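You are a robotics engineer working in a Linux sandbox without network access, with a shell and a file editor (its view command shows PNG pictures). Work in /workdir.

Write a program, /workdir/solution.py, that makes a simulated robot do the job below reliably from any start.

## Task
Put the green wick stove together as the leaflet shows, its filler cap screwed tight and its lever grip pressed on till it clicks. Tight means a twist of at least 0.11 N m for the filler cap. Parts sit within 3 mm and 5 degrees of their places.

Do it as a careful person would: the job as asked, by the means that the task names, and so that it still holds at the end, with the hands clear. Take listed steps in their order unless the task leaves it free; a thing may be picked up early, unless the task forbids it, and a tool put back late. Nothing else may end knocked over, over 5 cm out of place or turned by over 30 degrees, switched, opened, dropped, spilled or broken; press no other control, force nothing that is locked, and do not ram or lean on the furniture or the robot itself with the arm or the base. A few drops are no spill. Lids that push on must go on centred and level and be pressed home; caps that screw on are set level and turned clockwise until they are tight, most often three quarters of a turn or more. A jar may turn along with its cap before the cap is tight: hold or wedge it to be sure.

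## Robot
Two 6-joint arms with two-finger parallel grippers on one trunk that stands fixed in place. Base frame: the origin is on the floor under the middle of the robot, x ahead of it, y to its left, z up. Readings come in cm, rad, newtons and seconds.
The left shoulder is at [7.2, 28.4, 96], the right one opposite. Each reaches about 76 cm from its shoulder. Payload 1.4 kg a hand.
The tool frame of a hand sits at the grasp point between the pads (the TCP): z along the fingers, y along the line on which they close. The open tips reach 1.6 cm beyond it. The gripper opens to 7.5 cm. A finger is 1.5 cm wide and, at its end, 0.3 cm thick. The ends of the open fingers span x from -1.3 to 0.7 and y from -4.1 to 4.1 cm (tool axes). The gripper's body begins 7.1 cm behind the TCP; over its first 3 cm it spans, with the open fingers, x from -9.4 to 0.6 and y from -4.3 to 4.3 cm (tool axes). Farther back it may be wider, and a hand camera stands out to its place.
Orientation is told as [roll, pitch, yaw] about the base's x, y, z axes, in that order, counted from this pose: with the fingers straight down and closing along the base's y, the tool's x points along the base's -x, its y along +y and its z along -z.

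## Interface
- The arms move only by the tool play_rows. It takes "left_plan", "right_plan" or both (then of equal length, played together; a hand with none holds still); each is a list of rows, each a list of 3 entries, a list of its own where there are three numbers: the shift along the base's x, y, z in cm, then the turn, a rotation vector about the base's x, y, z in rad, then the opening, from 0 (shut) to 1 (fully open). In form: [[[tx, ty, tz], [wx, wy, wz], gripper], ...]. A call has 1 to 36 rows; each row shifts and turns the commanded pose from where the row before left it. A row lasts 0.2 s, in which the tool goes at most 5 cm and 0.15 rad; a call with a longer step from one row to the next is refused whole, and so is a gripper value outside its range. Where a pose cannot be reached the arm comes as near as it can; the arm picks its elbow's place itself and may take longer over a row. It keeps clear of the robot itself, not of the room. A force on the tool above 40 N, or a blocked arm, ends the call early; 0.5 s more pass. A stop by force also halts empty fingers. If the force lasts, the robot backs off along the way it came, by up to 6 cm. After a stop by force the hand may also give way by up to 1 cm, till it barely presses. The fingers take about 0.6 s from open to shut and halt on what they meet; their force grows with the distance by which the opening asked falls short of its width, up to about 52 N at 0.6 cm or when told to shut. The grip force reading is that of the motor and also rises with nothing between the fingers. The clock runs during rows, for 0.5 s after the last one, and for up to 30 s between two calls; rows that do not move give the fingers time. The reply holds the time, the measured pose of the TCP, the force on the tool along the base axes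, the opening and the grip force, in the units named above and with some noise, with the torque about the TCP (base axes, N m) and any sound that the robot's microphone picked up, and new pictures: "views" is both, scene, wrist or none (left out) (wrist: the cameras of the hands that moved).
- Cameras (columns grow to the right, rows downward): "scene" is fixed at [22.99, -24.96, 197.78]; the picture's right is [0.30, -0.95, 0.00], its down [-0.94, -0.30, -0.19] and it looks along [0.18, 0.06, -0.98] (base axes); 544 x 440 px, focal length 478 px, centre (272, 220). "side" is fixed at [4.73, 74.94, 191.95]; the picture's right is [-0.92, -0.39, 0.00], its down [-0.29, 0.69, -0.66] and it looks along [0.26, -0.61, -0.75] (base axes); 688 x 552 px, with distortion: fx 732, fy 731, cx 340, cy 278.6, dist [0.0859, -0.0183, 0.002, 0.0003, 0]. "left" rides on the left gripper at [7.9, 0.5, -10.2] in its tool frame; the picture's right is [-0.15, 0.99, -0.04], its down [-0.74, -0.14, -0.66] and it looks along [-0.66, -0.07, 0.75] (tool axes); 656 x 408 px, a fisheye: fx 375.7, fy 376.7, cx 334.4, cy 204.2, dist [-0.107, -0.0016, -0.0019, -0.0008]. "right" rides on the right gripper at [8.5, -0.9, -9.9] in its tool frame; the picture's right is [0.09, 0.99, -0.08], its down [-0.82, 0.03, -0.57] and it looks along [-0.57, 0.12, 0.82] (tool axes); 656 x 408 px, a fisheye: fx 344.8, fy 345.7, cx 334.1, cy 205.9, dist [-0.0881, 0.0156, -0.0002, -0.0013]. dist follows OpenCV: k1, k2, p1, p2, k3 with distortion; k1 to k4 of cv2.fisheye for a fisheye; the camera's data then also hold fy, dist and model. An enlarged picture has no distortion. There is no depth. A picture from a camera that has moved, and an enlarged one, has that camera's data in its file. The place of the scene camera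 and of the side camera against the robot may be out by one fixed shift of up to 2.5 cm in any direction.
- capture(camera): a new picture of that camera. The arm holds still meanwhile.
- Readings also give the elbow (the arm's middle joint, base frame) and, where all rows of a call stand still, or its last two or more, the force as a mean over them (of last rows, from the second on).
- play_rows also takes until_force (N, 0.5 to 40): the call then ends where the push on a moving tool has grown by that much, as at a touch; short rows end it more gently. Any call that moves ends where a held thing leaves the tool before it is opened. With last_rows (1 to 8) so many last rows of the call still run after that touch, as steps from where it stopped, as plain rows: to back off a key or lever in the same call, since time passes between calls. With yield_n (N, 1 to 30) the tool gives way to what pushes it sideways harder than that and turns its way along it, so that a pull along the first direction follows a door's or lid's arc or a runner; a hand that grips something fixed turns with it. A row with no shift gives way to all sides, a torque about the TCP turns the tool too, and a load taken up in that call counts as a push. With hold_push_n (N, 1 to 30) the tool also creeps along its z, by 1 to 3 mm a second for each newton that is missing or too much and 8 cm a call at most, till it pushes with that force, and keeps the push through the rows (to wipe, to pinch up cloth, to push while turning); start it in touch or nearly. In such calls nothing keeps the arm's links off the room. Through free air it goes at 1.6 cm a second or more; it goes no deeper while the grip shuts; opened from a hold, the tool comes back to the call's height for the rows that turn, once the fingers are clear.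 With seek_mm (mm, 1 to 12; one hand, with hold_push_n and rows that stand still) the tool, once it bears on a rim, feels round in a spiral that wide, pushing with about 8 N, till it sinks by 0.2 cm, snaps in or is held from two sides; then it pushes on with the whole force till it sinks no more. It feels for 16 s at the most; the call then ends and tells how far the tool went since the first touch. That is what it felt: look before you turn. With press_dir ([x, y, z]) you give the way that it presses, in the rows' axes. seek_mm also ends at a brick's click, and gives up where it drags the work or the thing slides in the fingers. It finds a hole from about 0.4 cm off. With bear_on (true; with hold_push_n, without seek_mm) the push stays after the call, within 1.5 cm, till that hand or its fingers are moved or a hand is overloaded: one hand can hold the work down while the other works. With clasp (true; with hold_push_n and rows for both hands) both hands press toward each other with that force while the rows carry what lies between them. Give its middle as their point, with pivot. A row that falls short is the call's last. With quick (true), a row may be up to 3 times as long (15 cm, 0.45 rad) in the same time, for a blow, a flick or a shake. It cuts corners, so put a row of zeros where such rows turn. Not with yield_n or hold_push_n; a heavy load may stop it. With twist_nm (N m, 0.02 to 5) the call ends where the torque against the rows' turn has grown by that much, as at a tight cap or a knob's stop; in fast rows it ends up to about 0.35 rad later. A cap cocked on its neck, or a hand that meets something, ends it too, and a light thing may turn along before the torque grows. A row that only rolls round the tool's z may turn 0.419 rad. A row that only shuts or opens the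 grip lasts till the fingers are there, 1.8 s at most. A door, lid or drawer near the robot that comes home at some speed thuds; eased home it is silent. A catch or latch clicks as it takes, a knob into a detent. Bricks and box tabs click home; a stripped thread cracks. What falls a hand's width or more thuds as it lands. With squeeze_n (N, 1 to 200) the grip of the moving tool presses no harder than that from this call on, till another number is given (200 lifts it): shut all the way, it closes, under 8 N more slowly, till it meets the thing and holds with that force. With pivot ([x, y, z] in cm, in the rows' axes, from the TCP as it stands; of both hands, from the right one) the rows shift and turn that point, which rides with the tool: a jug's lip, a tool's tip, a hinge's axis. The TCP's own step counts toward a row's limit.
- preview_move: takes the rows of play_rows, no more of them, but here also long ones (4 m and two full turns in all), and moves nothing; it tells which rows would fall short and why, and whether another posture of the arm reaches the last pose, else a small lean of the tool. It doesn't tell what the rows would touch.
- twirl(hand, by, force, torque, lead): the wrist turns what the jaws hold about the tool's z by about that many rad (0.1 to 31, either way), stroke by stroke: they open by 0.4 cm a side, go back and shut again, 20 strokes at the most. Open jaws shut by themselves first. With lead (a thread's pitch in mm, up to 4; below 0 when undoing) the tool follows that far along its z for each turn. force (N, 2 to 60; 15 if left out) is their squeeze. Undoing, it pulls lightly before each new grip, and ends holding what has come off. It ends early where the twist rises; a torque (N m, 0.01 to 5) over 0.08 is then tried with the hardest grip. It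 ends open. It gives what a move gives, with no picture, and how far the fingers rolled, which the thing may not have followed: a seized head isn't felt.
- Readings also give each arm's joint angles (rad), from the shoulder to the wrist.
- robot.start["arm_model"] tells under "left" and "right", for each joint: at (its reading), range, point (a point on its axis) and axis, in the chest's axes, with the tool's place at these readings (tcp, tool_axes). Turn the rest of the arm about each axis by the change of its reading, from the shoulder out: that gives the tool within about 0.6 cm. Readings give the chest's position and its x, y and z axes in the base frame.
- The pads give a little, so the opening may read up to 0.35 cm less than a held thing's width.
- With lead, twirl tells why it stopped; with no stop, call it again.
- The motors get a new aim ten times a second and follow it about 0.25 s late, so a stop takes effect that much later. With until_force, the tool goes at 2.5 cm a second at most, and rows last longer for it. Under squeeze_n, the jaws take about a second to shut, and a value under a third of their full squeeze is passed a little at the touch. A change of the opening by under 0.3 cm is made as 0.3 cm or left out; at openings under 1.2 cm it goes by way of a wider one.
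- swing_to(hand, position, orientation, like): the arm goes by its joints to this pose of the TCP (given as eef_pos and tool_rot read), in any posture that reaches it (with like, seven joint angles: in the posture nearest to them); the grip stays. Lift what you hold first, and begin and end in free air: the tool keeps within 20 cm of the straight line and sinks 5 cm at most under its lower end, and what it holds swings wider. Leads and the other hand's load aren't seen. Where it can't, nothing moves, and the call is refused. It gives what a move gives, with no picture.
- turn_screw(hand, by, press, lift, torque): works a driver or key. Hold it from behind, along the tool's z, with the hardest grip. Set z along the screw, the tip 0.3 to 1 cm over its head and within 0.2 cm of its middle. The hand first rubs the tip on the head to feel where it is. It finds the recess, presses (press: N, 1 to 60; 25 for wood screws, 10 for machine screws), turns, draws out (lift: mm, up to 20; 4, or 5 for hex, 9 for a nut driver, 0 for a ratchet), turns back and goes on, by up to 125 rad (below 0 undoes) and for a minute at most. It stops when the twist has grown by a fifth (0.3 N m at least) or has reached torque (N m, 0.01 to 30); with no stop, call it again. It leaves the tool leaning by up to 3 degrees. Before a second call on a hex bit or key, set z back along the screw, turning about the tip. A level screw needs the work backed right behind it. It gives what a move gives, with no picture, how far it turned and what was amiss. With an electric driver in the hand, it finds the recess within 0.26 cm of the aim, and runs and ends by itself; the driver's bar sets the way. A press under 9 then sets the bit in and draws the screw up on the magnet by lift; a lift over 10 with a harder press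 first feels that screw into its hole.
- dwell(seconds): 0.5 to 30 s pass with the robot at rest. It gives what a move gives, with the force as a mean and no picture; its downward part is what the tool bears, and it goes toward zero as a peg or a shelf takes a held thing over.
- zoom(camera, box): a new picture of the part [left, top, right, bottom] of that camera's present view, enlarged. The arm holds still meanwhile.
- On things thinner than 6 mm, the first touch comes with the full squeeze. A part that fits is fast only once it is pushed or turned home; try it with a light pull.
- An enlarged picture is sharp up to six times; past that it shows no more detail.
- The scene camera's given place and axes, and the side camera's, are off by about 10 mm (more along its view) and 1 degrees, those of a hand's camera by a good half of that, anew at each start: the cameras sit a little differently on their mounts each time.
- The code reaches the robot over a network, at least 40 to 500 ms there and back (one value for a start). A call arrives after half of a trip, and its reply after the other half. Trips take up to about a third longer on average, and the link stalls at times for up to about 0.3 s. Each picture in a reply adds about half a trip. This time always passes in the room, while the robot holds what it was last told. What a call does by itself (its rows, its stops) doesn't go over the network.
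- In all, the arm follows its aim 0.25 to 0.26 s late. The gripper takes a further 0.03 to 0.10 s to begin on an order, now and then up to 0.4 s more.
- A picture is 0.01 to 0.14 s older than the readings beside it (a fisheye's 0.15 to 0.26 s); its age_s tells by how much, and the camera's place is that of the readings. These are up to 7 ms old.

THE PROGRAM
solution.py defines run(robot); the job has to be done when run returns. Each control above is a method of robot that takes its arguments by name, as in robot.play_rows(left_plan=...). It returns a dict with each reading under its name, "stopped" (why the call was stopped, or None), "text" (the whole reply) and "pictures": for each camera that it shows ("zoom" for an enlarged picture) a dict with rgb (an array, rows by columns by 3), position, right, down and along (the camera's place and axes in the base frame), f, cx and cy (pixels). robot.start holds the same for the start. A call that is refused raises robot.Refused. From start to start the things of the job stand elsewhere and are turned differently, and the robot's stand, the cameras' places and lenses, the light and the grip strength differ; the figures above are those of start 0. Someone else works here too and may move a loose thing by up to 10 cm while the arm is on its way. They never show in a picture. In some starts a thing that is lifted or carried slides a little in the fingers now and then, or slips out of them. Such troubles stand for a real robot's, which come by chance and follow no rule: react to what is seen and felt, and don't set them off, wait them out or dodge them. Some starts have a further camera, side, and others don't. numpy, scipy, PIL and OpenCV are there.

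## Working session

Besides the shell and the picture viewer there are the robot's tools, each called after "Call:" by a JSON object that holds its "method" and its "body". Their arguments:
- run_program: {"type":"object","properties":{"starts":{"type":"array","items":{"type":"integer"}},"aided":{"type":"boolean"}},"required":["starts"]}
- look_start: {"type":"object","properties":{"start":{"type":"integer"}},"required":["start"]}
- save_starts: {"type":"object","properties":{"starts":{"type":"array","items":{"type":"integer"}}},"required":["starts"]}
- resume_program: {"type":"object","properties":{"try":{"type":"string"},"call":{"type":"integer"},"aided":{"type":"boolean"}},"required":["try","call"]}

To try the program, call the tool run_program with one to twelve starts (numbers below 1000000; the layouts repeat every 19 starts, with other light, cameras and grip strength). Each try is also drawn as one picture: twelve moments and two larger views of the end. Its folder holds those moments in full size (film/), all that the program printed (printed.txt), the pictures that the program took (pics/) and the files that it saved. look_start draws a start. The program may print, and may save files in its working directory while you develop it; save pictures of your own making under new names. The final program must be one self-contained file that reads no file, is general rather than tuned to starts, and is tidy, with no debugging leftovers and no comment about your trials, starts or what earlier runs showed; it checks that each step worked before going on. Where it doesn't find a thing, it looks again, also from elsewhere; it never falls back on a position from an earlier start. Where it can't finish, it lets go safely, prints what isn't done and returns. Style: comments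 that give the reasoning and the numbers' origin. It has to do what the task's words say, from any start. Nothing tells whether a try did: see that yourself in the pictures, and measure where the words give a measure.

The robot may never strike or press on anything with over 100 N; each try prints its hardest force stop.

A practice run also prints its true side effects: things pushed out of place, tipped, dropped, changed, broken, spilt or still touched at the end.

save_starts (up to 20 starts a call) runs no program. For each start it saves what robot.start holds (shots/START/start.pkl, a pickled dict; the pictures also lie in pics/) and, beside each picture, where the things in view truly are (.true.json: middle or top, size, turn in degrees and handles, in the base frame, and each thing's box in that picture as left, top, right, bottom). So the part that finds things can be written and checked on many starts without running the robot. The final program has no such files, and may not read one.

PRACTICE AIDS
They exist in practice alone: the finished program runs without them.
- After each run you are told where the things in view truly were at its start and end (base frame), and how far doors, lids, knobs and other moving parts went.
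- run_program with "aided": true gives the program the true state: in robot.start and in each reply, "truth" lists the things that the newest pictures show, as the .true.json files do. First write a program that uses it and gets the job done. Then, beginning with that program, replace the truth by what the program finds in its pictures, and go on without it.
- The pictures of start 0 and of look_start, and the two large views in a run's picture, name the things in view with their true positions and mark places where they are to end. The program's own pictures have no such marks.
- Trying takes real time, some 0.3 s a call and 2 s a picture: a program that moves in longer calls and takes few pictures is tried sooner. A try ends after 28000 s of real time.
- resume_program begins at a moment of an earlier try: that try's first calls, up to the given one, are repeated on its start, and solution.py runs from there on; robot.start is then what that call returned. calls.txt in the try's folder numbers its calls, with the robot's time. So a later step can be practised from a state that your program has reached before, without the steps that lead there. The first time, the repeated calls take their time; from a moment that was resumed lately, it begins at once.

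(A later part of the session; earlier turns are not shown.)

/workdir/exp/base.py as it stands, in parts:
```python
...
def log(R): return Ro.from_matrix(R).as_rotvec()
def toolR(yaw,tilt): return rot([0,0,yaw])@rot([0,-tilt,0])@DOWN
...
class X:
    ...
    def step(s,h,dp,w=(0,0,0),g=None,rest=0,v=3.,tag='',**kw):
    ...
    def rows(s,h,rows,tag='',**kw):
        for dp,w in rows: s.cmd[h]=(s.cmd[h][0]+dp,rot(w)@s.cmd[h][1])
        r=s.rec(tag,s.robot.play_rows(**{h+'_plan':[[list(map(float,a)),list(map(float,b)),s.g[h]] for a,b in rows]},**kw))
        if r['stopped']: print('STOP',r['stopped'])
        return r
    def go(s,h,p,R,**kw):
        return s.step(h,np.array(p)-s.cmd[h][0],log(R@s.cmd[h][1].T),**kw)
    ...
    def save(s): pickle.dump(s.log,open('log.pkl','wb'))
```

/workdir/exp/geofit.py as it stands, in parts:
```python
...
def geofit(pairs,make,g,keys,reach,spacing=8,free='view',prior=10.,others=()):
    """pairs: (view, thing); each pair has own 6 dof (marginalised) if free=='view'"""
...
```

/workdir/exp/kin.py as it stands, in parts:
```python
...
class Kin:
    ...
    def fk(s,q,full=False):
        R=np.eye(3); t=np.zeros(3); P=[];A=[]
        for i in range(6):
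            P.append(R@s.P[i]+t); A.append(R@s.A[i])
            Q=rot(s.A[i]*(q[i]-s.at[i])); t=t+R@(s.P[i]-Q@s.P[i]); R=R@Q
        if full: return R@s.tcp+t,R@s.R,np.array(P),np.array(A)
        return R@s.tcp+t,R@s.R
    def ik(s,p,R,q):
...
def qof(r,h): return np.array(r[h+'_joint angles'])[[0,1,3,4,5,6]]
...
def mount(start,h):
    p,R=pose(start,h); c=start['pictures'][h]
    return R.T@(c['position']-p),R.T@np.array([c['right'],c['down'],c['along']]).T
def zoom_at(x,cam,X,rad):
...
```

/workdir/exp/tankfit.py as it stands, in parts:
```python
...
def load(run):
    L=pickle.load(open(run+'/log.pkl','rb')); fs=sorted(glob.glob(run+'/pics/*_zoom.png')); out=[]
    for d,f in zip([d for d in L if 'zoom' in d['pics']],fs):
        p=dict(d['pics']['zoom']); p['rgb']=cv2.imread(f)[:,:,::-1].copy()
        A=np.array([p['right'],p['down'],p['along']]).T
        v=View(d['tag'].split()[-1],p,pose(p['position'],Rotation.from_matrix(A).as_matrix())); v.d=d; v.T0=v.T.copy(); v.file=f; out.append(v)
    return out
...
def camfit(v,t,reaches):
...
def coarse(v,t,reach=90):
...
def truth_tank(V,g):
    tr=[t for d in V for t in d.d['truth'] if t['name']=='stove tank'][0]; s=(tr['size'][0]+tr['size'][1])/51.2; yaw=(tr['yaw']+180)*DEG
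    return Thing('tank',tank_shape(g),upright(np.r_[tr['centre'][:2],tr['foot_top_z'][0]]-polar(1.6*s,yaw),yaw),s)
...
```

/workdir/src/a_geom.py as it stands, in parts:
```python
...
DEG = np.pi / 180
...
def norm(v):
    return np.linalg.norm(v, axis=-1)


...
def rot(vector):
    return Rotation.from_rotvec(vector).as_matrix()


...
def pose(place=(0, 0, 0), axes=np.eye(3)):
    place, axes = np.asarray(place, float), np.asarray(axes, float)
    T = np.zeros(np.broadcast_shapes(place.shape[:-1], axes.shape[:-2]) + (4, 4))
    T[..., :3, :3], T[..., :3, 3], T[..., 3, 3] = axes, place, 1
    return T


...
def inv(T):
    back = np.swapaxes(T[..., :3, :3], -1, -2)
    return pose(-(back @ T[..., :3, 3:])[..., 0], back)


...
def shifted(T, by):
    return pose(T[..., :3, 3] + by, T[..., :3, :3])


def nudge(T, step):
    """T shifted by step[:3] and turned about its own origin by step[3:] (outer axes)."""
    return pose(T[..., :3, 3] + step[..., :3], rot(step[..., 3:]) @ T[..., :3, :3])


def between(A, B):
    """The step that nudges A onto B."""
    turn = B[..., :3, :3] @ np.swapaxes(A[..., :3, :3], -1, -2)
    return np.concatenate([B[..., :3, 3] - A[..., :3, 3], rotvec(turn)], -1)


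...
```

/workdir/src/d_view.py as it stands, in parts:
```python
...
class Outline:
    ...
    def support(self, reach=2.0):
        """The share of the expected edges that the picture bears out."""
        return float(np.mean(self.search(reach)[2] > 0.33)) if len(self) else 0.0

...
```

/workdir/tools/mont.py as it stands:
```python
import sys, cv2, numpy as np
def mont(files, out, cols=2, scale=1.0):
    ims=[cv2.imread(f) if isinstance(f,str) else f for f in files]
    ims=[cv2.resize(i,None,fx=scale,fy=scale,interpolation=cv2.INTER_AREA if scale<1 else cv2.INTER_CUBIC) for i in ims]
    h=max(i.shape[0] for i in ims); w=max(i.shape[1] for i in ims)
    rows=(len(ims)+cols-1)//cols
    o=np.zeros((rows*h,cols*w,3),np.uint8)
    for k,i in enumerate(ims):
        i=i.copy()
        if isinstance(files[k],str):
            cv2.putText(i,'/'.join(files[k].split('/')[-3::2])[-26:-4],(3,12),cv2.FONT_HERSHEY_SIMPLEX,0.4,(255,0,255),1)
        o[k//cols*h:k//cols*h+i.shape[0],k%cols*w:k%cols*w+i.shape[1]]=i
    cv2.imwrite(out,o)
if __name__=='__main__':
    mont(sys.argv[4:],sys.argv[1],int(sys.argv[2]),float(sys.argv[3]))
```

View /workdir/tmp/a.png

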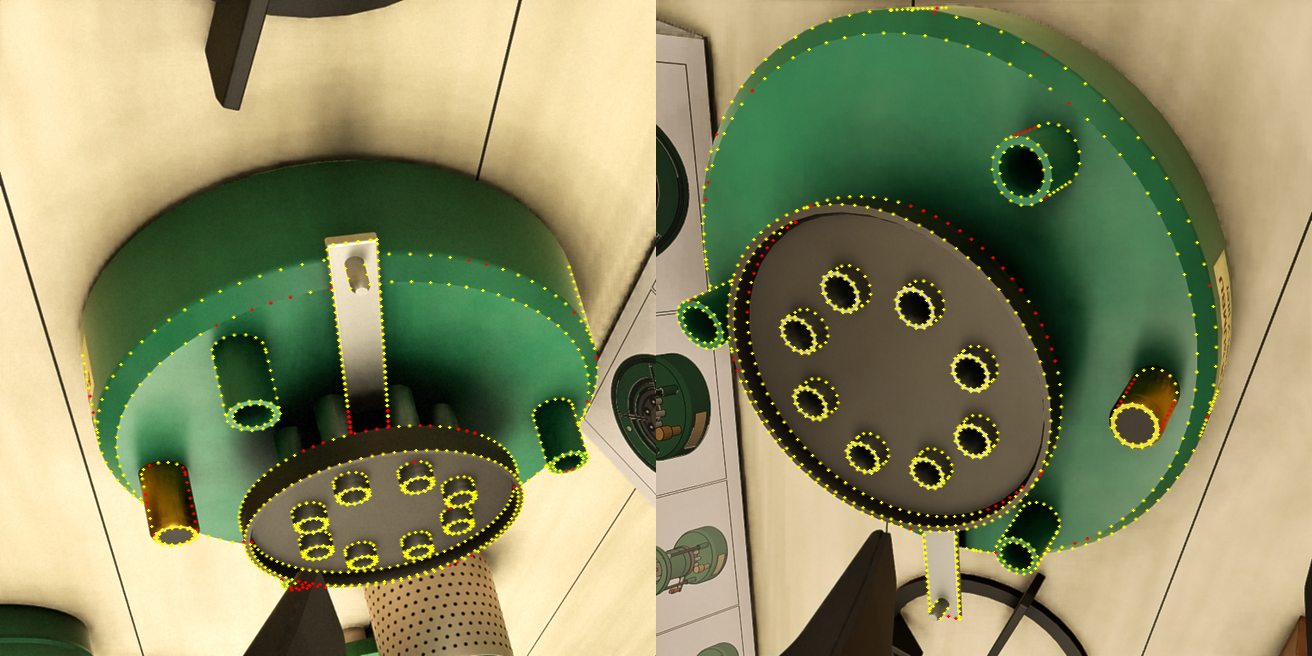

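```bash
cd /workdir; cat > exp/errfit.py <<'EOF'
import sys,pickle; sys.path[:0]=['/workdir/src','/workdir/exp']
import kin
from a_geom import *
from scipy.optimize import least_squares
np.set_printoptions(precision=2,suppress=True,linewidth=200)
for s in (13,0):
    F=pickle.load(open(f'tmp/fix{s}.pkl','rb')); st=pickle.load(open(f'shots/{s}/start.pkl','rb')); L=pickle.load(open(f'runs/005_start{s}/log.pkl','rb'))
    tr=[t for t in L[0]['truth'] if t['name']=='stove tank'][0]; C=np.r_[tr['centre'][:2],tr['foot_top_z'][1]]
    for h in('left','right'):
        K=kin.Kin(st,h); D=[f for f in F if f[0]==h and f[4]>.8]
        Q=np.array([kin.qof(f[3],h) for f in D]); Tr=np.array([pose(*kin.pose(f[3],h)) for f in D]); T0=np.array([f[1] for f in D]); T1=np.array([f[2] for f in D])
        T1[:,:3,3]=C+(T1[:,:3,3]-C)*.9945
        Qp=np.array([kin.qof(L[f[3]['n']-2],h) for f in D]); sg=np.sign(Q-Qp)
        M=inv(Tr)@T0; print(s,h,len(D),'mount spread',between(M[0],M).std(0)*[1,1,1,57,57,57],'fk',np.array([between(pose(*K.fk(q)),t) for q,t in zip(Q,Tr)]).std(0)*[1,1,1,57,57,57])
        M=M[0]; e=between(Tr,T1@inv(M))*[1,1,1,57.3,57.3,57.3]; print('  tcp err mean',e.mean(0),'std',e.std(0))
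        def grav(q):
            p,R,P,A=K.fk(q,True); W=p-4.4*R[:,0]-16.6*R[:,2]
            m=[(1,1.5,(P[1]+P[2])/2),(2,1.,(P[2]+P[3])/2),(3,.47,(P[3]+W)/2),(4,.4,W),(5,.6,W+6*R[:,2])]
            return np.array([sum(A[j]@np.cross(c-P[j],[0,0,-9.81*k])/100 for i,k,c in m if i>=j) for j in range(6)])
        Gv=np.array([grav(q) for q in Q])
        for name,use in(('mount+base',[0,0,0,0]),('off',[1,0,0,0]),('off+grav',[1,1,0,0]),('off+grav+sgn',[1,1,1,0]),('off+grav+sgn+dir',[1,1,1,1])):
            def res(x,raw=False):
                dq=use[0]*x[:6]+use[1]*x[6:12]*Gv+use[2]*x[24:30]*np.tanh(Gv/.05)+use[3]*x[30:36]*sg
                T=np.array([pose(*K.fk(q+d))@inv(pose(*K.fk(q)))@t for q,d,t in zip(Q,dq,Tr)])
                T=shifted(nudge(np.eye(4),x[18:24])@shifted(T,-C),C); Mx=nudge(M,x[12:18])
                e=between(T,T1@inv(Mx))*[10,10,10,57.3,57.3,57.3]
                if raw: return e
                return np.r_[(e/[.3,.3,.3,.08,.08,.08]).ravel(),x[:6]/.05,x[6:12]/.02,x[12:15]/.5,x[15:18]/.015,x[18:21]/.05,x[21:24]/[1e-4,1e-4,.005],x[24:36]/.01]
            x=least_squares(res,np.zeros(36),max_nfev=6).x; print('  ',name,'res mm/deg',res(x,True).std(0))
            if name in('off+grav','off+grav+sgn+dir'): print('     off',x[:6]/DEG,'grav',x[6:12]/DEG,'mount',x[12:15],x[15:18]/DEG,'\n     sgn',x[24:30]/DEG,'dir',x[30:]/DEG,'base',x[18:21],x[23]/DEG)
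EOF
python3 exp/errfit.py
```

```text
13 left 22 mount spread [0.02 0.01 0.02 0.07 0.06 0.05] fk [0.02 0.03 0.03 0.05 0.08 0.06]
  tcp err mean [-0.42  1.01 -0.13 -1.53  1.4   0.13] std [0.34 0.24 0.28 0.61 0.45 0.48]
   mount+base res mm/deg [1.52 1.48 2.17 0.72 0.69 0.42]
   off res mm/deg [0.72 0.69 0.91 0.21 0.14 0.16]
   off+grav res mm/deg [0.59 0.67 0.91 0.21 0.1  0.16]
     off [-1.14 -0.44  1.95  0.29 -2.37 -0.03] grav [ 0.    0.04 -0.22  0.61  0.08 -0.  ] mount [ 0.78  0.04 -0.46] [-0.47 -0.28 -0.11] 
     sgn [0. 0. 0. 0. 0. 0.] dir [0. 0. 0. 0. 0. 0.] base [ 0.02  0.02 -0.06] -0.5911621050330585
   off+grav+sgn res mm/deg [0.55 0.71 0.89 0.21 0.1  0.16]
   off+grav+sgn+dir res mm/deg [0.55 0.49 0.86 0.21 0.09 0.14]
     off [-1.07 -0.27  1.75  0.05 -2.35 -0.08] grav [-0.    0.03 -0.2   0.53 -1.02  0.  ] mount [ 0.79  0.03 -0.51] [-0.44 -0.27 -0.18] 
     sgn [-0.   -0.01  0.07  0.16  0.17  0.02] dir [-0.09 -0.06 -0.03  0.02 -0.04 -0.  ] base [-0.01  0.04 -0.06] -0.5504474281736846
13 right 22 mount spread [0.01 0.02 0.02 0.04 0.03 0.04] fk [0.02 0.03 0.02 0.05 0.07 0.06]
  tcp err mean [ 0.15  0.14 -0.04  0.99 -1.51  0.35] std [0.4  0.34 0.22 0.46 0.45 0.22]
   mount+base res mm/deg [1.08 1.53 1.45 0.89 0.38 0.33]
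   off res mm/deg [0.5  0.32 0.64 0.11 0.1  0.11]
   off+grav res mm/deg [0.41 0.38 0.43 0.12 0.07 0.11]
     off [ 0.49 -0.77  0.71 -1.93 -0.34 -0.62] grav [-0.    0.06 -0.07  0.52  0.18  0.01] mount [-0.11 -0.65  0.28] [-0.42 -0.06  0.23] 
     sgn [0. 0. 0. 0. 0. 0.] dir [0. 0. 0. 0. 0. 0.] base [-0.45 -0.29 -0.04] -0.6918077325889406
   off+grav+sgn res mm/deg [0.4  0.4  0.42 0.11 0.07 0.11]
   off+grav+sgn+dir res mm/deg [0.35 0.3  0.42 0.11 0.07 0.08]
     off [ 0.5  -0.64  0.32 -1.93 -0.33 -0.69] grav [-0.    0.05  0.01  0.46 -0.68  0.01] mount [-0.11 -0.64  0.22] [-0.41 -0.06  0.3 ] 
     sgn [-0.   -0.03  0.01 -0.05  0.15  0.06] dir [-0.06 -0.01 -0.05 -0.03  0.02 -0.04] base [-0.45 -0.29 -0.06] -0.7228053549796168
0 left 16 mount spread [0.02 0.02 0.02 0.04 0.05 0.03] fk [0.03 0.02 0.04 0.07 0.05 0.06]
  tcp err mean [ 0.61  0.44 -0.91  5.48  1.09 -0.85] std [0.27 0.54 0.46 0.54 1.58 0.45]
   mount+base res mm/deg [2.   3.81 3.72 1.69 2.41 0.87]
   off res mm/deg [0.87 1.1  2.31 0.2  0.17 0.21]
   off+grav res mm/deg [0.8  1.04 2.24 0.2  0.12 0.2 ]
     off [ 0.78  0.38 -3.49  3.08  3.9  -1.57] grav [-0.    0.07  0.62  0.05 -0.09  0.04] mount [-0.71  0.41  0.1 ] [ 0.59  0.57 -0.26] 
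     sgn [0. 0. 0. 0. 0. 0.] dir [0. 0. 0. 0. 0. 0.] base [ 0.45 -0.41 -0.06] -0.43149319044028445
   off+grav+sgn res mm/deg [0.8  1.04 2.24 0.2  0.12 0.2 ]
   off+grav+sgn+dir res mm/deg [0.82 0.91 2.   0.16 0.14 0.19]
     off [ 0.83  0.84 -3.83  2.86  3.99 -1.4 ] grav [ 0.    0.03  0.63  0.08 -0.77  0.04] mount [-0.66  0.42  0.13] [ 0.61  0.49 -0.18] 
     sgn [ 0.    0.03 -0.15  0.47  0.12  0.2 ] dir [-0.09  0.22  0.1  -0.01 -0.04 -0.07] base [ 0.42 -0.38 -0.08] -0.4761922781000387
0 right 20 mount spread [0.03 0.02 0.03 0.06 0.07 0.03] fk [0.02 0.02 0.04 0.03 0.06 0.05]
  tcp err mean [ 0.31 -0.22 -1.22  0.51  5.06 -3.07] std [0.28 0.75 0.34 1.17 0.86 0.24]
   mount+base res mm/deg [2.11 3.24 2.66 2.18 0.87 0.67]
   off res mm/deg [0.95 0.9  0.43 0.12 0.12 0.13]
   off+grav res mm/deg [0.69 1.02 0.43 0.12 0.11 0.12]
     off [-1.1   0.79 -0.85  4.25 -0.5   3.2 ] grav [-0.   -0.01 -0.01  0.63  0.08  0.  ] mount [-0.49 -0.11  1.09] [0.2  0.23 0.25] 
     sgn [0. 0. 0. 0. 0. 0.] dir [0. 0. 0. 0. 0. 0.] base [ 0.8   0.31 -0.06] 1.0169339395869157
   off+grav+sgn res mm/deg [0.67 0.98 0.46 0.13 0.11 0.12]
   off+grav+sgn+dir res mm/deg [0.47 0.51 0.47 0.13 0.12 0.09]
     off [-1.09  0.92 -0.86  4.17 -0.52  3.11] grav [ 0.   -0.01 -0.03  0.79 -0.86 -0.  ] mount [-0.49 -0.11  1.08] [0.19 0.27 0.31] 
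     sgn [-0.    0.04 -0.03 -0.01  0.14 -0.01] dir [-0.15 -0.    0.03  0.04  0.03 -0.02] base [ 0.74  0.28 -0.04] 0.9559175278090246
```

```bash
cd /workdir; cat > exp/errfit2.py <<'EOF'
import sys,pickle; sys.path[:0]=['/workdir/src','/workdir/exp']
import kin
from a_geom import *
from scipy.optimize import minimize
np.set_printoptions(precision=2,suppress=True,linewidth=200)
groups=dict(off=(6,.04),mt=(3,.5),mr=(3,.008),baset=(3,.2),baser=(3,.003),linkt=(15,.05),linkr=(15,.003),grav=(6,.005),ecc=(12,.003),ecc2=(12,.001),dir=(6,.001),sgn=(6,.001),scale=(1,.002))
names=list(groups); sl={}; n=0
for k,(c,s) in groups.items(): sl[k]=slice(n,n+c); n+=c
def sig(v): return np.concatenate([np.full(groups[k][0],x) for k,x in zip(names,v)])
S0=np.array([groups[k][1] for k in names]); P=[]
for s in (13,0):
    F=pickle.load(open(f'tmp/fix{s}.pkl','rb')); st=pickle.load(open(f'shots/{s}/start.pkl','rb')); L=pickle.load(open(f'runs/005_start{s}/log.pkl','rb'))
    tr=[t for t in L[0]['truth'] if t['name']=='stove tank'][0]; C=np.r_[tr['centre'][:2],tr['foot_top_z'][1]]
    for h in('left','right'):
        K=kin.Kin(st,h); D=[f for f in F if f[0]==h and f[4]>.83]
        Q=np.array([kin.qof(f[3],h) for f in D]); Tr=np.array([pose(*kin.pose(f[3],h)) for f in D]); T0=np.array([f[1] for f in D]); T1=np.array([f[2] for f in D])
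        T1[:,:3,3]=C+(T1[:,:3,3]-C)*.9945
        Qp=np.array([kin.qof(L[f[3]['n']-2],h) for f in D]); sg=np.sign(Q-Qp); M=inv(Tr)@T0; M=nudge(M[0],between(M[0],M).mean(0))
        Q=np.array([(lambda r:q if r is None else r)(K.ik(t[:3,3],t[:3,:3],q)) for q,t in zip(Q,T0@inv(M))])
        def grav(q):
            p,R,P,A=K.fk(q,True); W=p-4.4*R[:,0]-16.6*R[:,2]
            m=[(1,1.5,(P[1]+P[2])/2),(2,1.,(P[2]+P[3])/2),(3,.47,(P[3]+W)/2),(4,.4,W),(5,.6,W+6*R[:,2])]
            return np.array([sum(A[j]@np.cross(c-P[j],[0,0,-9.81*k])/100 for i,k,c in m if i>=j) for j in range(6)])
        Gv=np.array([grav(q) for q in Q])
        def res(x):
            X={k:x[v] for k,v in sl.items()}
            dq=X['off']+X['grav']*Gv+X['sgn']*np.tanh(Gv/.05)+X['dir']*sg+X['ecc'][:6]*np.sin(Q)+X['ecc'][6:]*np.cos(Q)+X['ecc2'][:6]*np.sin(2*Q)+X['ecc2'][6:]*np.cos(2*Q)
            lt=np.r_[X['baset'],X['linkt']].reshape(6,3); lr=np.r_[X['baser'],X['linkr']].reshape(6,3); T=np.eye(4)
            for i in range(6): T=T@pose(K.P[i]+lt[i],rot(lr[i])@rot(np.outer(Q[:,i]+dq[:,i]-K.at[i],K.A[i])))@pose(-K.P[i])
            T=T@pose(K.tcp,K.R); U=shifted(T1,(T1[:,:3,3]-C)*X['scale'])
            return between(T,U@inv(nudge(M,np.r_[X['mt'],X['mr']]))).ravel()
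        x=np.zeros(n); N=np.tile([.04]*3+[.0012]*3,len(Q))
        for it in range(3):
            r=res(x); J=np.array([(res(x+e*1e-5)-r)/1e-5 for e in np.eye(n)]).T; y=J@x-r
            x=np.linalg.solve((J/N[:,None]**2).T@J+np.diag(sig(S0)**-2),J.T@(y/N**2))
        P.append((J,y))
def nll(v,show=False):
    v=np.exp(v); tot=0
    for J,y in P:
        Kk=(J*sig(v[:-2])**2)@J.T+np.diag(np.tile(np.repeat(v[-2:],3),len(y)//6)**2); Ki=np.linalg.inv(Kk); a=Ki@y
        tot+=y@a+np.linalg.slogdet(Kk)[1]
        if show:
            loo=np.array([np.linalg.solve(Ki[i:i+6,i:i+6],a[i:i+6]) for i in range(0,len(y),6)]); x=sig(v[:-2])**2*(J.T@a)
            print('loo',loo.std(0)*[10,10,10,57,57,57],'grav',x[sl['grav']]/DEG,'base',x[sl['baset']],x[sl['baser']]/DEG,'dir',x[sl['dir']]/DEG,'sgn',x[sl['sgn']]/DEG,x[sl['scale']]*100)
    return tot
v0=np.log(np.r_[S0,.04,.0012]); o=minimize(lambda v:nll(v)+((v-v0)**2).sum()/4,v0,method='L-BFGS-B')
print({k:round(float(x),4) for k,x in zip(names+['nt','nr'],np.exp(o.x))}); nll(o.x,True)
EOF
python3 exp/errfit2.py
```

```text
{'off': 0.0304, 'mt': 0.5001, 'mr': 0.0078, 'baset': 0.7375, 'baser': 0.0121, 'linkt': 0.0268, 'linkr': 0.0018, 'grav': 0.0058, 'ecc': 0.001, 'ecc2': 0.001, 'dir': 0.0008, 'sgn': 0.0019, 'scale': 0.0015, 'nt': 0.0313, 'nr': 0.0008}
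loo [0.28 0.43 0.21 0.04 0.07 0.09] grav [ 0.    0.04 -0.02  0.4   0.37 -0.  ] base [ 0.61  0.52 -0.15] [ 0.12 -1.3   0.06] dir [-0.1  -0.02 -0.    0.   -0.02 -0.02] sgn [ 0.    0.    0.    0.12  0.11 -0.  ] [0.08]
loo [0.24 0.26 0.18 0.03 0.04 0.04] grav [ 0.    0.04  0.    0.38  0.26 -0.  ] base [-0.75  0.03  0.01] [-0.   -0.63 -0.03] dir [-0.07  0.    0.01 -0.01 -0.   -0.03] sgn [ 0.   -0.    0.    0.05  0.11 -0.  ] [-0.01]
loo [0.37 0.59 0.31 0.11 0.06 0.07] grav [ 0.    0.04  0.06  0.35  0.01 -0.  ] base [ 1.56  0.   -0.52] [ 0.46 -1.29 -0.16] dir [-0.06  0.    0.01 -0.01  0.02 -0.  ] sgn [ 0.    0.   -0.    0.01  0.14 -0.  ] [-0.01]
loo [1.05 0.36 0.87 0.09 0.14 0.06] grav [ 0.    0.05 -0.06  0.83  0.09  0.  ] base [ 1.56 -0.3  -0.47] [ 0.14 -0.43  0.  ] dir [-0.13 -0.02 -0.01  0.02 -0.   -0.01] sgn [ 0.    0.   -0.    0.06  0.08  0.  ] [0.18]
```

```bash
cd /workdir
cat > exp/fric.py <<'EOF'
import sys,pickle; sys.path[:0]=['/workdir/src','/workdir/exp']
import kin,cv2
from a_geom import *
np.set_printoptions(precision=1,suppress=True,linewidth=200)
im=np.full((6*130,1500,3),255,np.uint8)
L=pickle.load(open('runs/004_start2/log.pkl','rb')); K=kin.Kin(L[0],'right'); h='right'
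Q=np.array([K.ik(*kin.pose(d,h),kin.qof(d,h)) for d in L[1:]]); C=np.array([K.ik(*d['cmd'][h],kin.qof(d,h)) for d in L[1:]])
for j in range(6):
    for A,c in((C,(255,0,0)),(Q,(0,0,255))):
        p=np.c_[np.arange(len(A))*23+10,j*130+65-(A[:,j]-C[:,j].mean())*2000].astype(np.int32); cv2.polylines(im,[p],False,c,1,cv2.LINE_AA)
cv2.imwrite('tmp/a.png',cv2.resize(im,None,fx=.7,fy=.7,interpolation=cv2.INTER_AREA))
for s in(13,0):
    L=pickle.load(open(f'runs/005_start{s}/log.pkl','rb'))
    for h in('left','right'):
        K=kin.Kin(L[0],h); K.lim+=[-.1,.1]; E=[];S=[]
        for a,b in zip(L,L[1:]):
            A,B=pose(*a['cmd'][h]),pose(*b['cmd'][h]); d=between(A,B)
            if norm(d)<1: continue
            q=K.ik(*kin.pose(b,h),kin.qof(b,h)); c=K.ik(*b['cmd'][h],q); P=nudge(B,-.1*d); cp=K.ik(P[:3,3],P[:3,:3],q)
            E.append(q-c); S.append(np.sign(c-cp)*(abs(c-cp)>.015))
        E=np.array(E)*1000;S=np.array(S)
        print(s,h,'  '.join(f"j{j+1} +{E[S[:,j]>0,j].mean():.1f}({E[S[:,j]>0,j].std():.1f}) -{E[S[:,j]<0,j].mean():.1f}({E[S[:,j]<0,j].std():.1f})".replace('+','up ').replace(') -',') dn ') for j in range(6)))
EOF
python3 exp/fric.py
```

```text
13 left j1 up -1.8(2.0) dn 0.2(2.6)  j2 up -8.6(3.5) dn -0.6(2.2)  j3 up -0.4(5.2) dn 6.1(6.1)  j4 up -2.6(5.8) dn 2.3(4.4)  j5 up -6.0(2.6) dn 2.8(3.2)  j6 up -3.0(3.3) dn 3.4(2.4)
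13 right j1 up -8.2(2.8) dn -2.2(6.6)  j2 up 2.4(5.4) dn 8.7(2.8)  j3 up -5.1(3.3) dn 0.3(4.9)  j4 up -4.9(5.3) dn 3.0(4.7)  j5 up -5.4(3.6) dn -0.0(4.8)  j6 up -5.9(6.1) dn 0.3(3.8)
0 left j1 up -3.1(3.9) dn -1.3(3.9)  j2 up -12.9(8.7) dn -0.6(6.7)  j3 up 0.9(7.8) dn 16.3(18.6)  j4 up -9.1(13.4) dn 1.9(4.9)  j5 up -5.9(4.1) dn 1.1(3.8)  j6 up -9.1(5.2) dn -1.3(3.6)
0 right j1 up -2.5(2.3) dn 5.4(5.9)  j2 up -5.6(12.2) dn 1.7(5.1)  j3 up -1.8(8.3) dn -1.1(19.3)  j4 up 1.5(12.3) dn 5.0(6.4)  j5 up -1.6(4.0) dn 4.9(4.4)  j6 up -1.0(4.6) dn 6.2(3.8)
```

View /workdir/tmp/a.png

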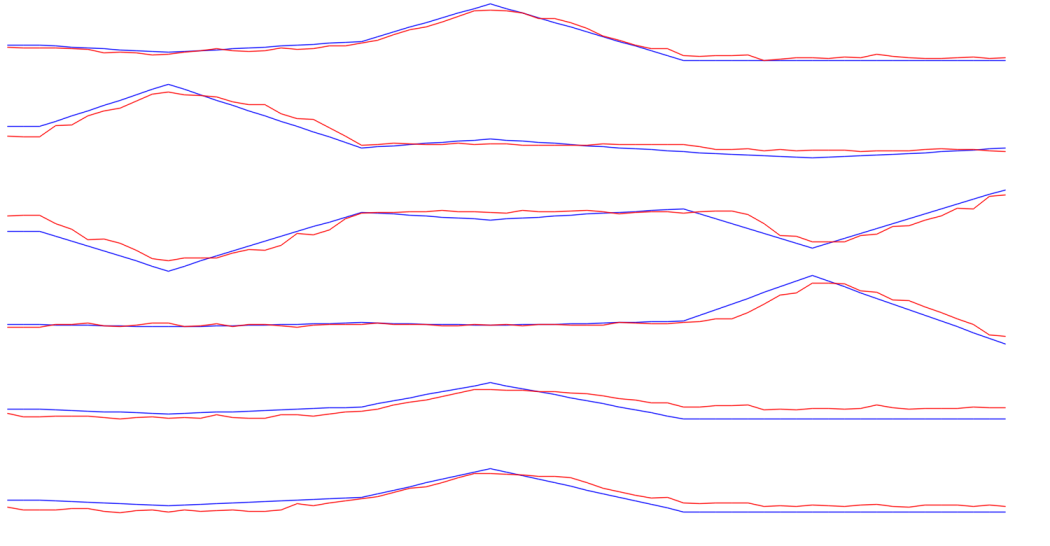

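```bash
cd /workdir; cat > solution.py <<'EOF'
import sys; sys.path.insert(0,'/workdir/exp')
from kin import *
def run(robot):
    x=X(robot); rng=np.random.default_rng(0)
    t=[t for t in robot.start['truth'] if t['name']=='stove tank'][0]; T=np.array(t['centre'])+[0,0,1]
    park={'left':[20,55,101],'right':[20,-55,101]}
    h='left'; x.go(h,pose(x.r,h)[0]*[1,1,0]+[0,0,100],toolR(0,.3)); x.go(h,park[h],toolR(np.sign(park[h][1])*1.0,.3))
    h='right'; K=Kin(robot.start,h)
    x.go(h,[39,-8,96],toolR(.6,.45)); zoom_at(x,h,T,12)
    for i in range(3): x.step(h,[0,0,0]); zoom_at(x,h,T,12)
    for ax in range(3):
        for sg,n in ((1,10),(-1,14)):
            for i in range(n):
                d=np.zeros(3); d[ax]=sg*0.06
                x.step(h,rot([0,0,.6])@d); zoom_at(x,h,T,12)
    for i in range(16):
        q=K.ik(*x.cmd[h],qof(x.r,h)); q1=K.ik(x.cmd[h][0]+rng.normal(0,.15,3),x.cmd[h][1],q); rows=[]; p0,R0=K.fk(q)
        for a in (12,12,-9,-9,7,7,-5,-5,3.5,3.5,-2,-2,0):
            p,R=K.fk(q1+a*1e-3*np.array([1,1,-1,-1,1,1])); rows.append((p-p0,log(R@R0.T))); p0,R0=p,R
        x.rows(h,rows); zoom_at(x,h,T,12)
    x.log[-1]['tag']='last right'
    p=np.array([66,-22,100.]); sc=robot.start['pictures']['scene']['position']
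    x.go(h,[50,-20,103],toolR(0,1.0))
    v=(p-sc)/np.linalg.norm(p-sc); z=np.array([1,0,0])-v*v[0]; z/=np.linalg.norm(z); R=np.array([v,np.cross(z,v),z]).T
    for roll,g in((0,1),(0,.3),(0,0),(np.pi/2,0),(np.pi/4,1),(-np.pi/2,1),(-np.pi/4,1)):
        x.go(h,p,R@rot([0,0,roll]),g=g,rest=4); zoom_at(x,'scene',p-z*4,8); zoom_at(x,'scene',p-z*12,17); zoom_at(x,'side',p-z*4,10)
    x.go(h,[50,-20,103],toolR(0,1.0)); x.go(h,[60,-40,90],toolR(-.2,.7))
    for g in (1,.6,.3,.12,0):
        x.step(h,[0,0,0],g=g,rest=3); p,R=pose(x.r,h); zoom_at(x,h,p-R[:,2]*2,6.5)
    x.save()
EOF
```

```text
(no output)
```

Call:
{"method": "run_program", "body": {"starts": [13], "aided": true}}

```text
start 13: the program ran to its end; ended at 220 s after 227 calls; force stops 0; side effects: none; picture: runs/006_start13/film.png
truly, at the start (base frame, cm): stove tank middle [40.8, -4.5, 79.2], turned -90.0 degrees; stove wick middle [27.0, 27.4, 80.2], turned -14.0 degrees; stove wick middle [26.3, 23.9, 80.2], turned -21.0 degrees; stove wick middle [25.5, 20.5, 80.2], turned -80.0 degrees; stove wick middle [24.7, 17.1, 80.2], turned -176.0 degrees; stove wick middle [30.9, 26.5, 80.2], turned -165.0 degrees; stove wick middle [30.1, 23.1, 80.2], turned -58.0 degrees; stove wick middle [29.3, 19.6, 80.2], turned 58.0 degrees; stove wick middle [28.5, 16.2, 80.2], turned -20.0 degrees; narrow burner sleeve middle [38.7, 47.0, 78.1], turned 117.0 degrees; wide burner sleeve middle [28.8, -27.0, 78.6], turned 98.0 degrees; heat shield middle [49.0, -25.5, 79.1], turned 24.0 degrees; flame spreader middle [30.2, 34.0, 75.6], turned -76.0 degrees; stove post middle [28.2, -39.6, 81.9], turned 87.0 degrees; stove post middle [30.4, -43.4, 81.9], turned -95.0 degrees; stove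 post middle [32.5, -47.3, 81.9], turned 116.0 degrees
truly, at the end (base frame, cm): stove tank middle [40.8, -4.5, 79.2], turned -90.0 degrees; stove wick middle [27.0, 27.4, 80.2], turned -14.0 degrees; stove wick middle [26.3, 23.9, 80.2], turned -21.0 degrees; stove wick middle [25.5, 20.5, 80.2], turned -80.0 degrees; stove wick middle [24.7, 17.1, 80.2], turned -176.0 degrees; stove wick middle [30.9, 26.5, 80.2], turned -165.0 degrees; stove wick middle [30.1, 23.1, 80.2], turned -58.0 degrees; stove wick middle [29.3, 19.6, 80.2], turned 58.0 degrees; stove wick middle [28.5, 16.2, 80.2], turned -20.0 degrees; narrow burner sleeve middle [38.7, 47.0, 78.1], turned 117.0 degrees; wide burner sleeve middle [28.8, -27.0, 78.6], turned 98.0 degrees; heat shield middle [49.0, -25.5, 79.1], turned 24.0 degrees; flame spreader middle [30.2, 34.0, 75.6], turned -76.0 degrees; stove post middle [28.2, -39.6, 81.9], turned 87.0 degrees; stove post middle [30.4, -43.4, 81.9], turned -95.0 degrees; stove post middle [32.5, -47.3, 81.9], turned 116.0 degrees
```

```bash
cd /workdir; cat >> exp/tankfit.py <<'EOF'
G=dict(h1=4.72,h2=5.49,rc=11.29,pr=6.69,pri=6.43,pz0=9.0,pz1=10.2,pf=9.42,tR=3.8,to=.75,ti=.6,tz=10.2,sR=9.5,so=1.04,si=.78,sz=8.5,nR=9.6,no=.955,ni=.79,nz=8.8,lw=.85,lz0=6.5,lz1=6.8,lx=15.2,px=14.2,pinr=.35,pinz=8.2,pinc=.25,pinz0=8.0,R=11.935)
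EOF
cat > exp/fric2.py <<'EOF'
from tankfit import *
import kin
V=load(glob.glob('runs/006*')[0]); t=truth_tank(V,G); n=[v.d['tag'] for v in V].index('last right')+1; W=V[:n]; h='right'
st=pickle.load(open('shots/13/start.pkl','rb')); K=kin.Kin(st,h); M=pose(*kin.mount(st,h))
coarse(W[0],t); E=W[0].T@inv(W[0].T0)
for v in W: v.T=E@v.T0; s=camfit(v,t,(6,3,2)).support()
print(s)
Q=np.array([K.ik(*kin.pose(v.d,h),kin.qof(v.d,h)) for v in W]); C=np.array([K.ik(*v.d['cmd'][h],q) for v,q in zip(W,Q)])
TT=[inv(E)@v.T@inv(M) for v in W]; U=np.array([K.ik(T[:3,3],T[:3,:3],q) for T,q in zip(TT,Q)])
C+=(Q-C)[-16:].mean(0); U+=(Q-U).mean(0)
P=[np.array([K.fk(q)[0] for q in A])@rot([0,0,.6])/40 for A in (C,Q,U)]
im=np.full((9*110,1400,3),255,np.uint8)
for j in range(9):
    for A,B,c in zip((C,Q,U),P,((255,0,0),(0,0,255),(0,160,0))):
        A=np.c_[A,B]; p=np.c_[np.arange(len(A))*15+10,j*110+55-(A[:,j]-np.c_[C,P[0]][:,j].mean())*2500].astype(np.int32); cv2.polylines(im,[p],False,c,1,cv2.LINE_AA)
cv2.imwrite('tmp/a.png',im)
print('dither true-cmd mm',((P[2]-P[0])[-16:]*400).std(0),'true-read',((P[2]-P[1])*400).std(0),'plain true-cmd',((P[2]-P[0])[:-16]*400).std(0))
print(np.array([kin.qof(v.d,h) for v in W])[:30,0])
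EOF
python3 exp/fric2.py
```

```text
0.9203233256351039
dither true-cmd mm [0.491 0.595 0.336] true-read [0.138 0.491 0.167] plain true-cmd [0.637 0.869 1.136]
[0.59  0.59  0.59  0.59  0.59  0.59  0.59  0.59  0.59  0.588 0.588 0.59  0.588 0.588 0.588 0.59  0.588 0.588 0.588 0.588 0.588 0.588 0.588 0.588 0.588 0.588 0.588 0.59  0.59  0.592]
```

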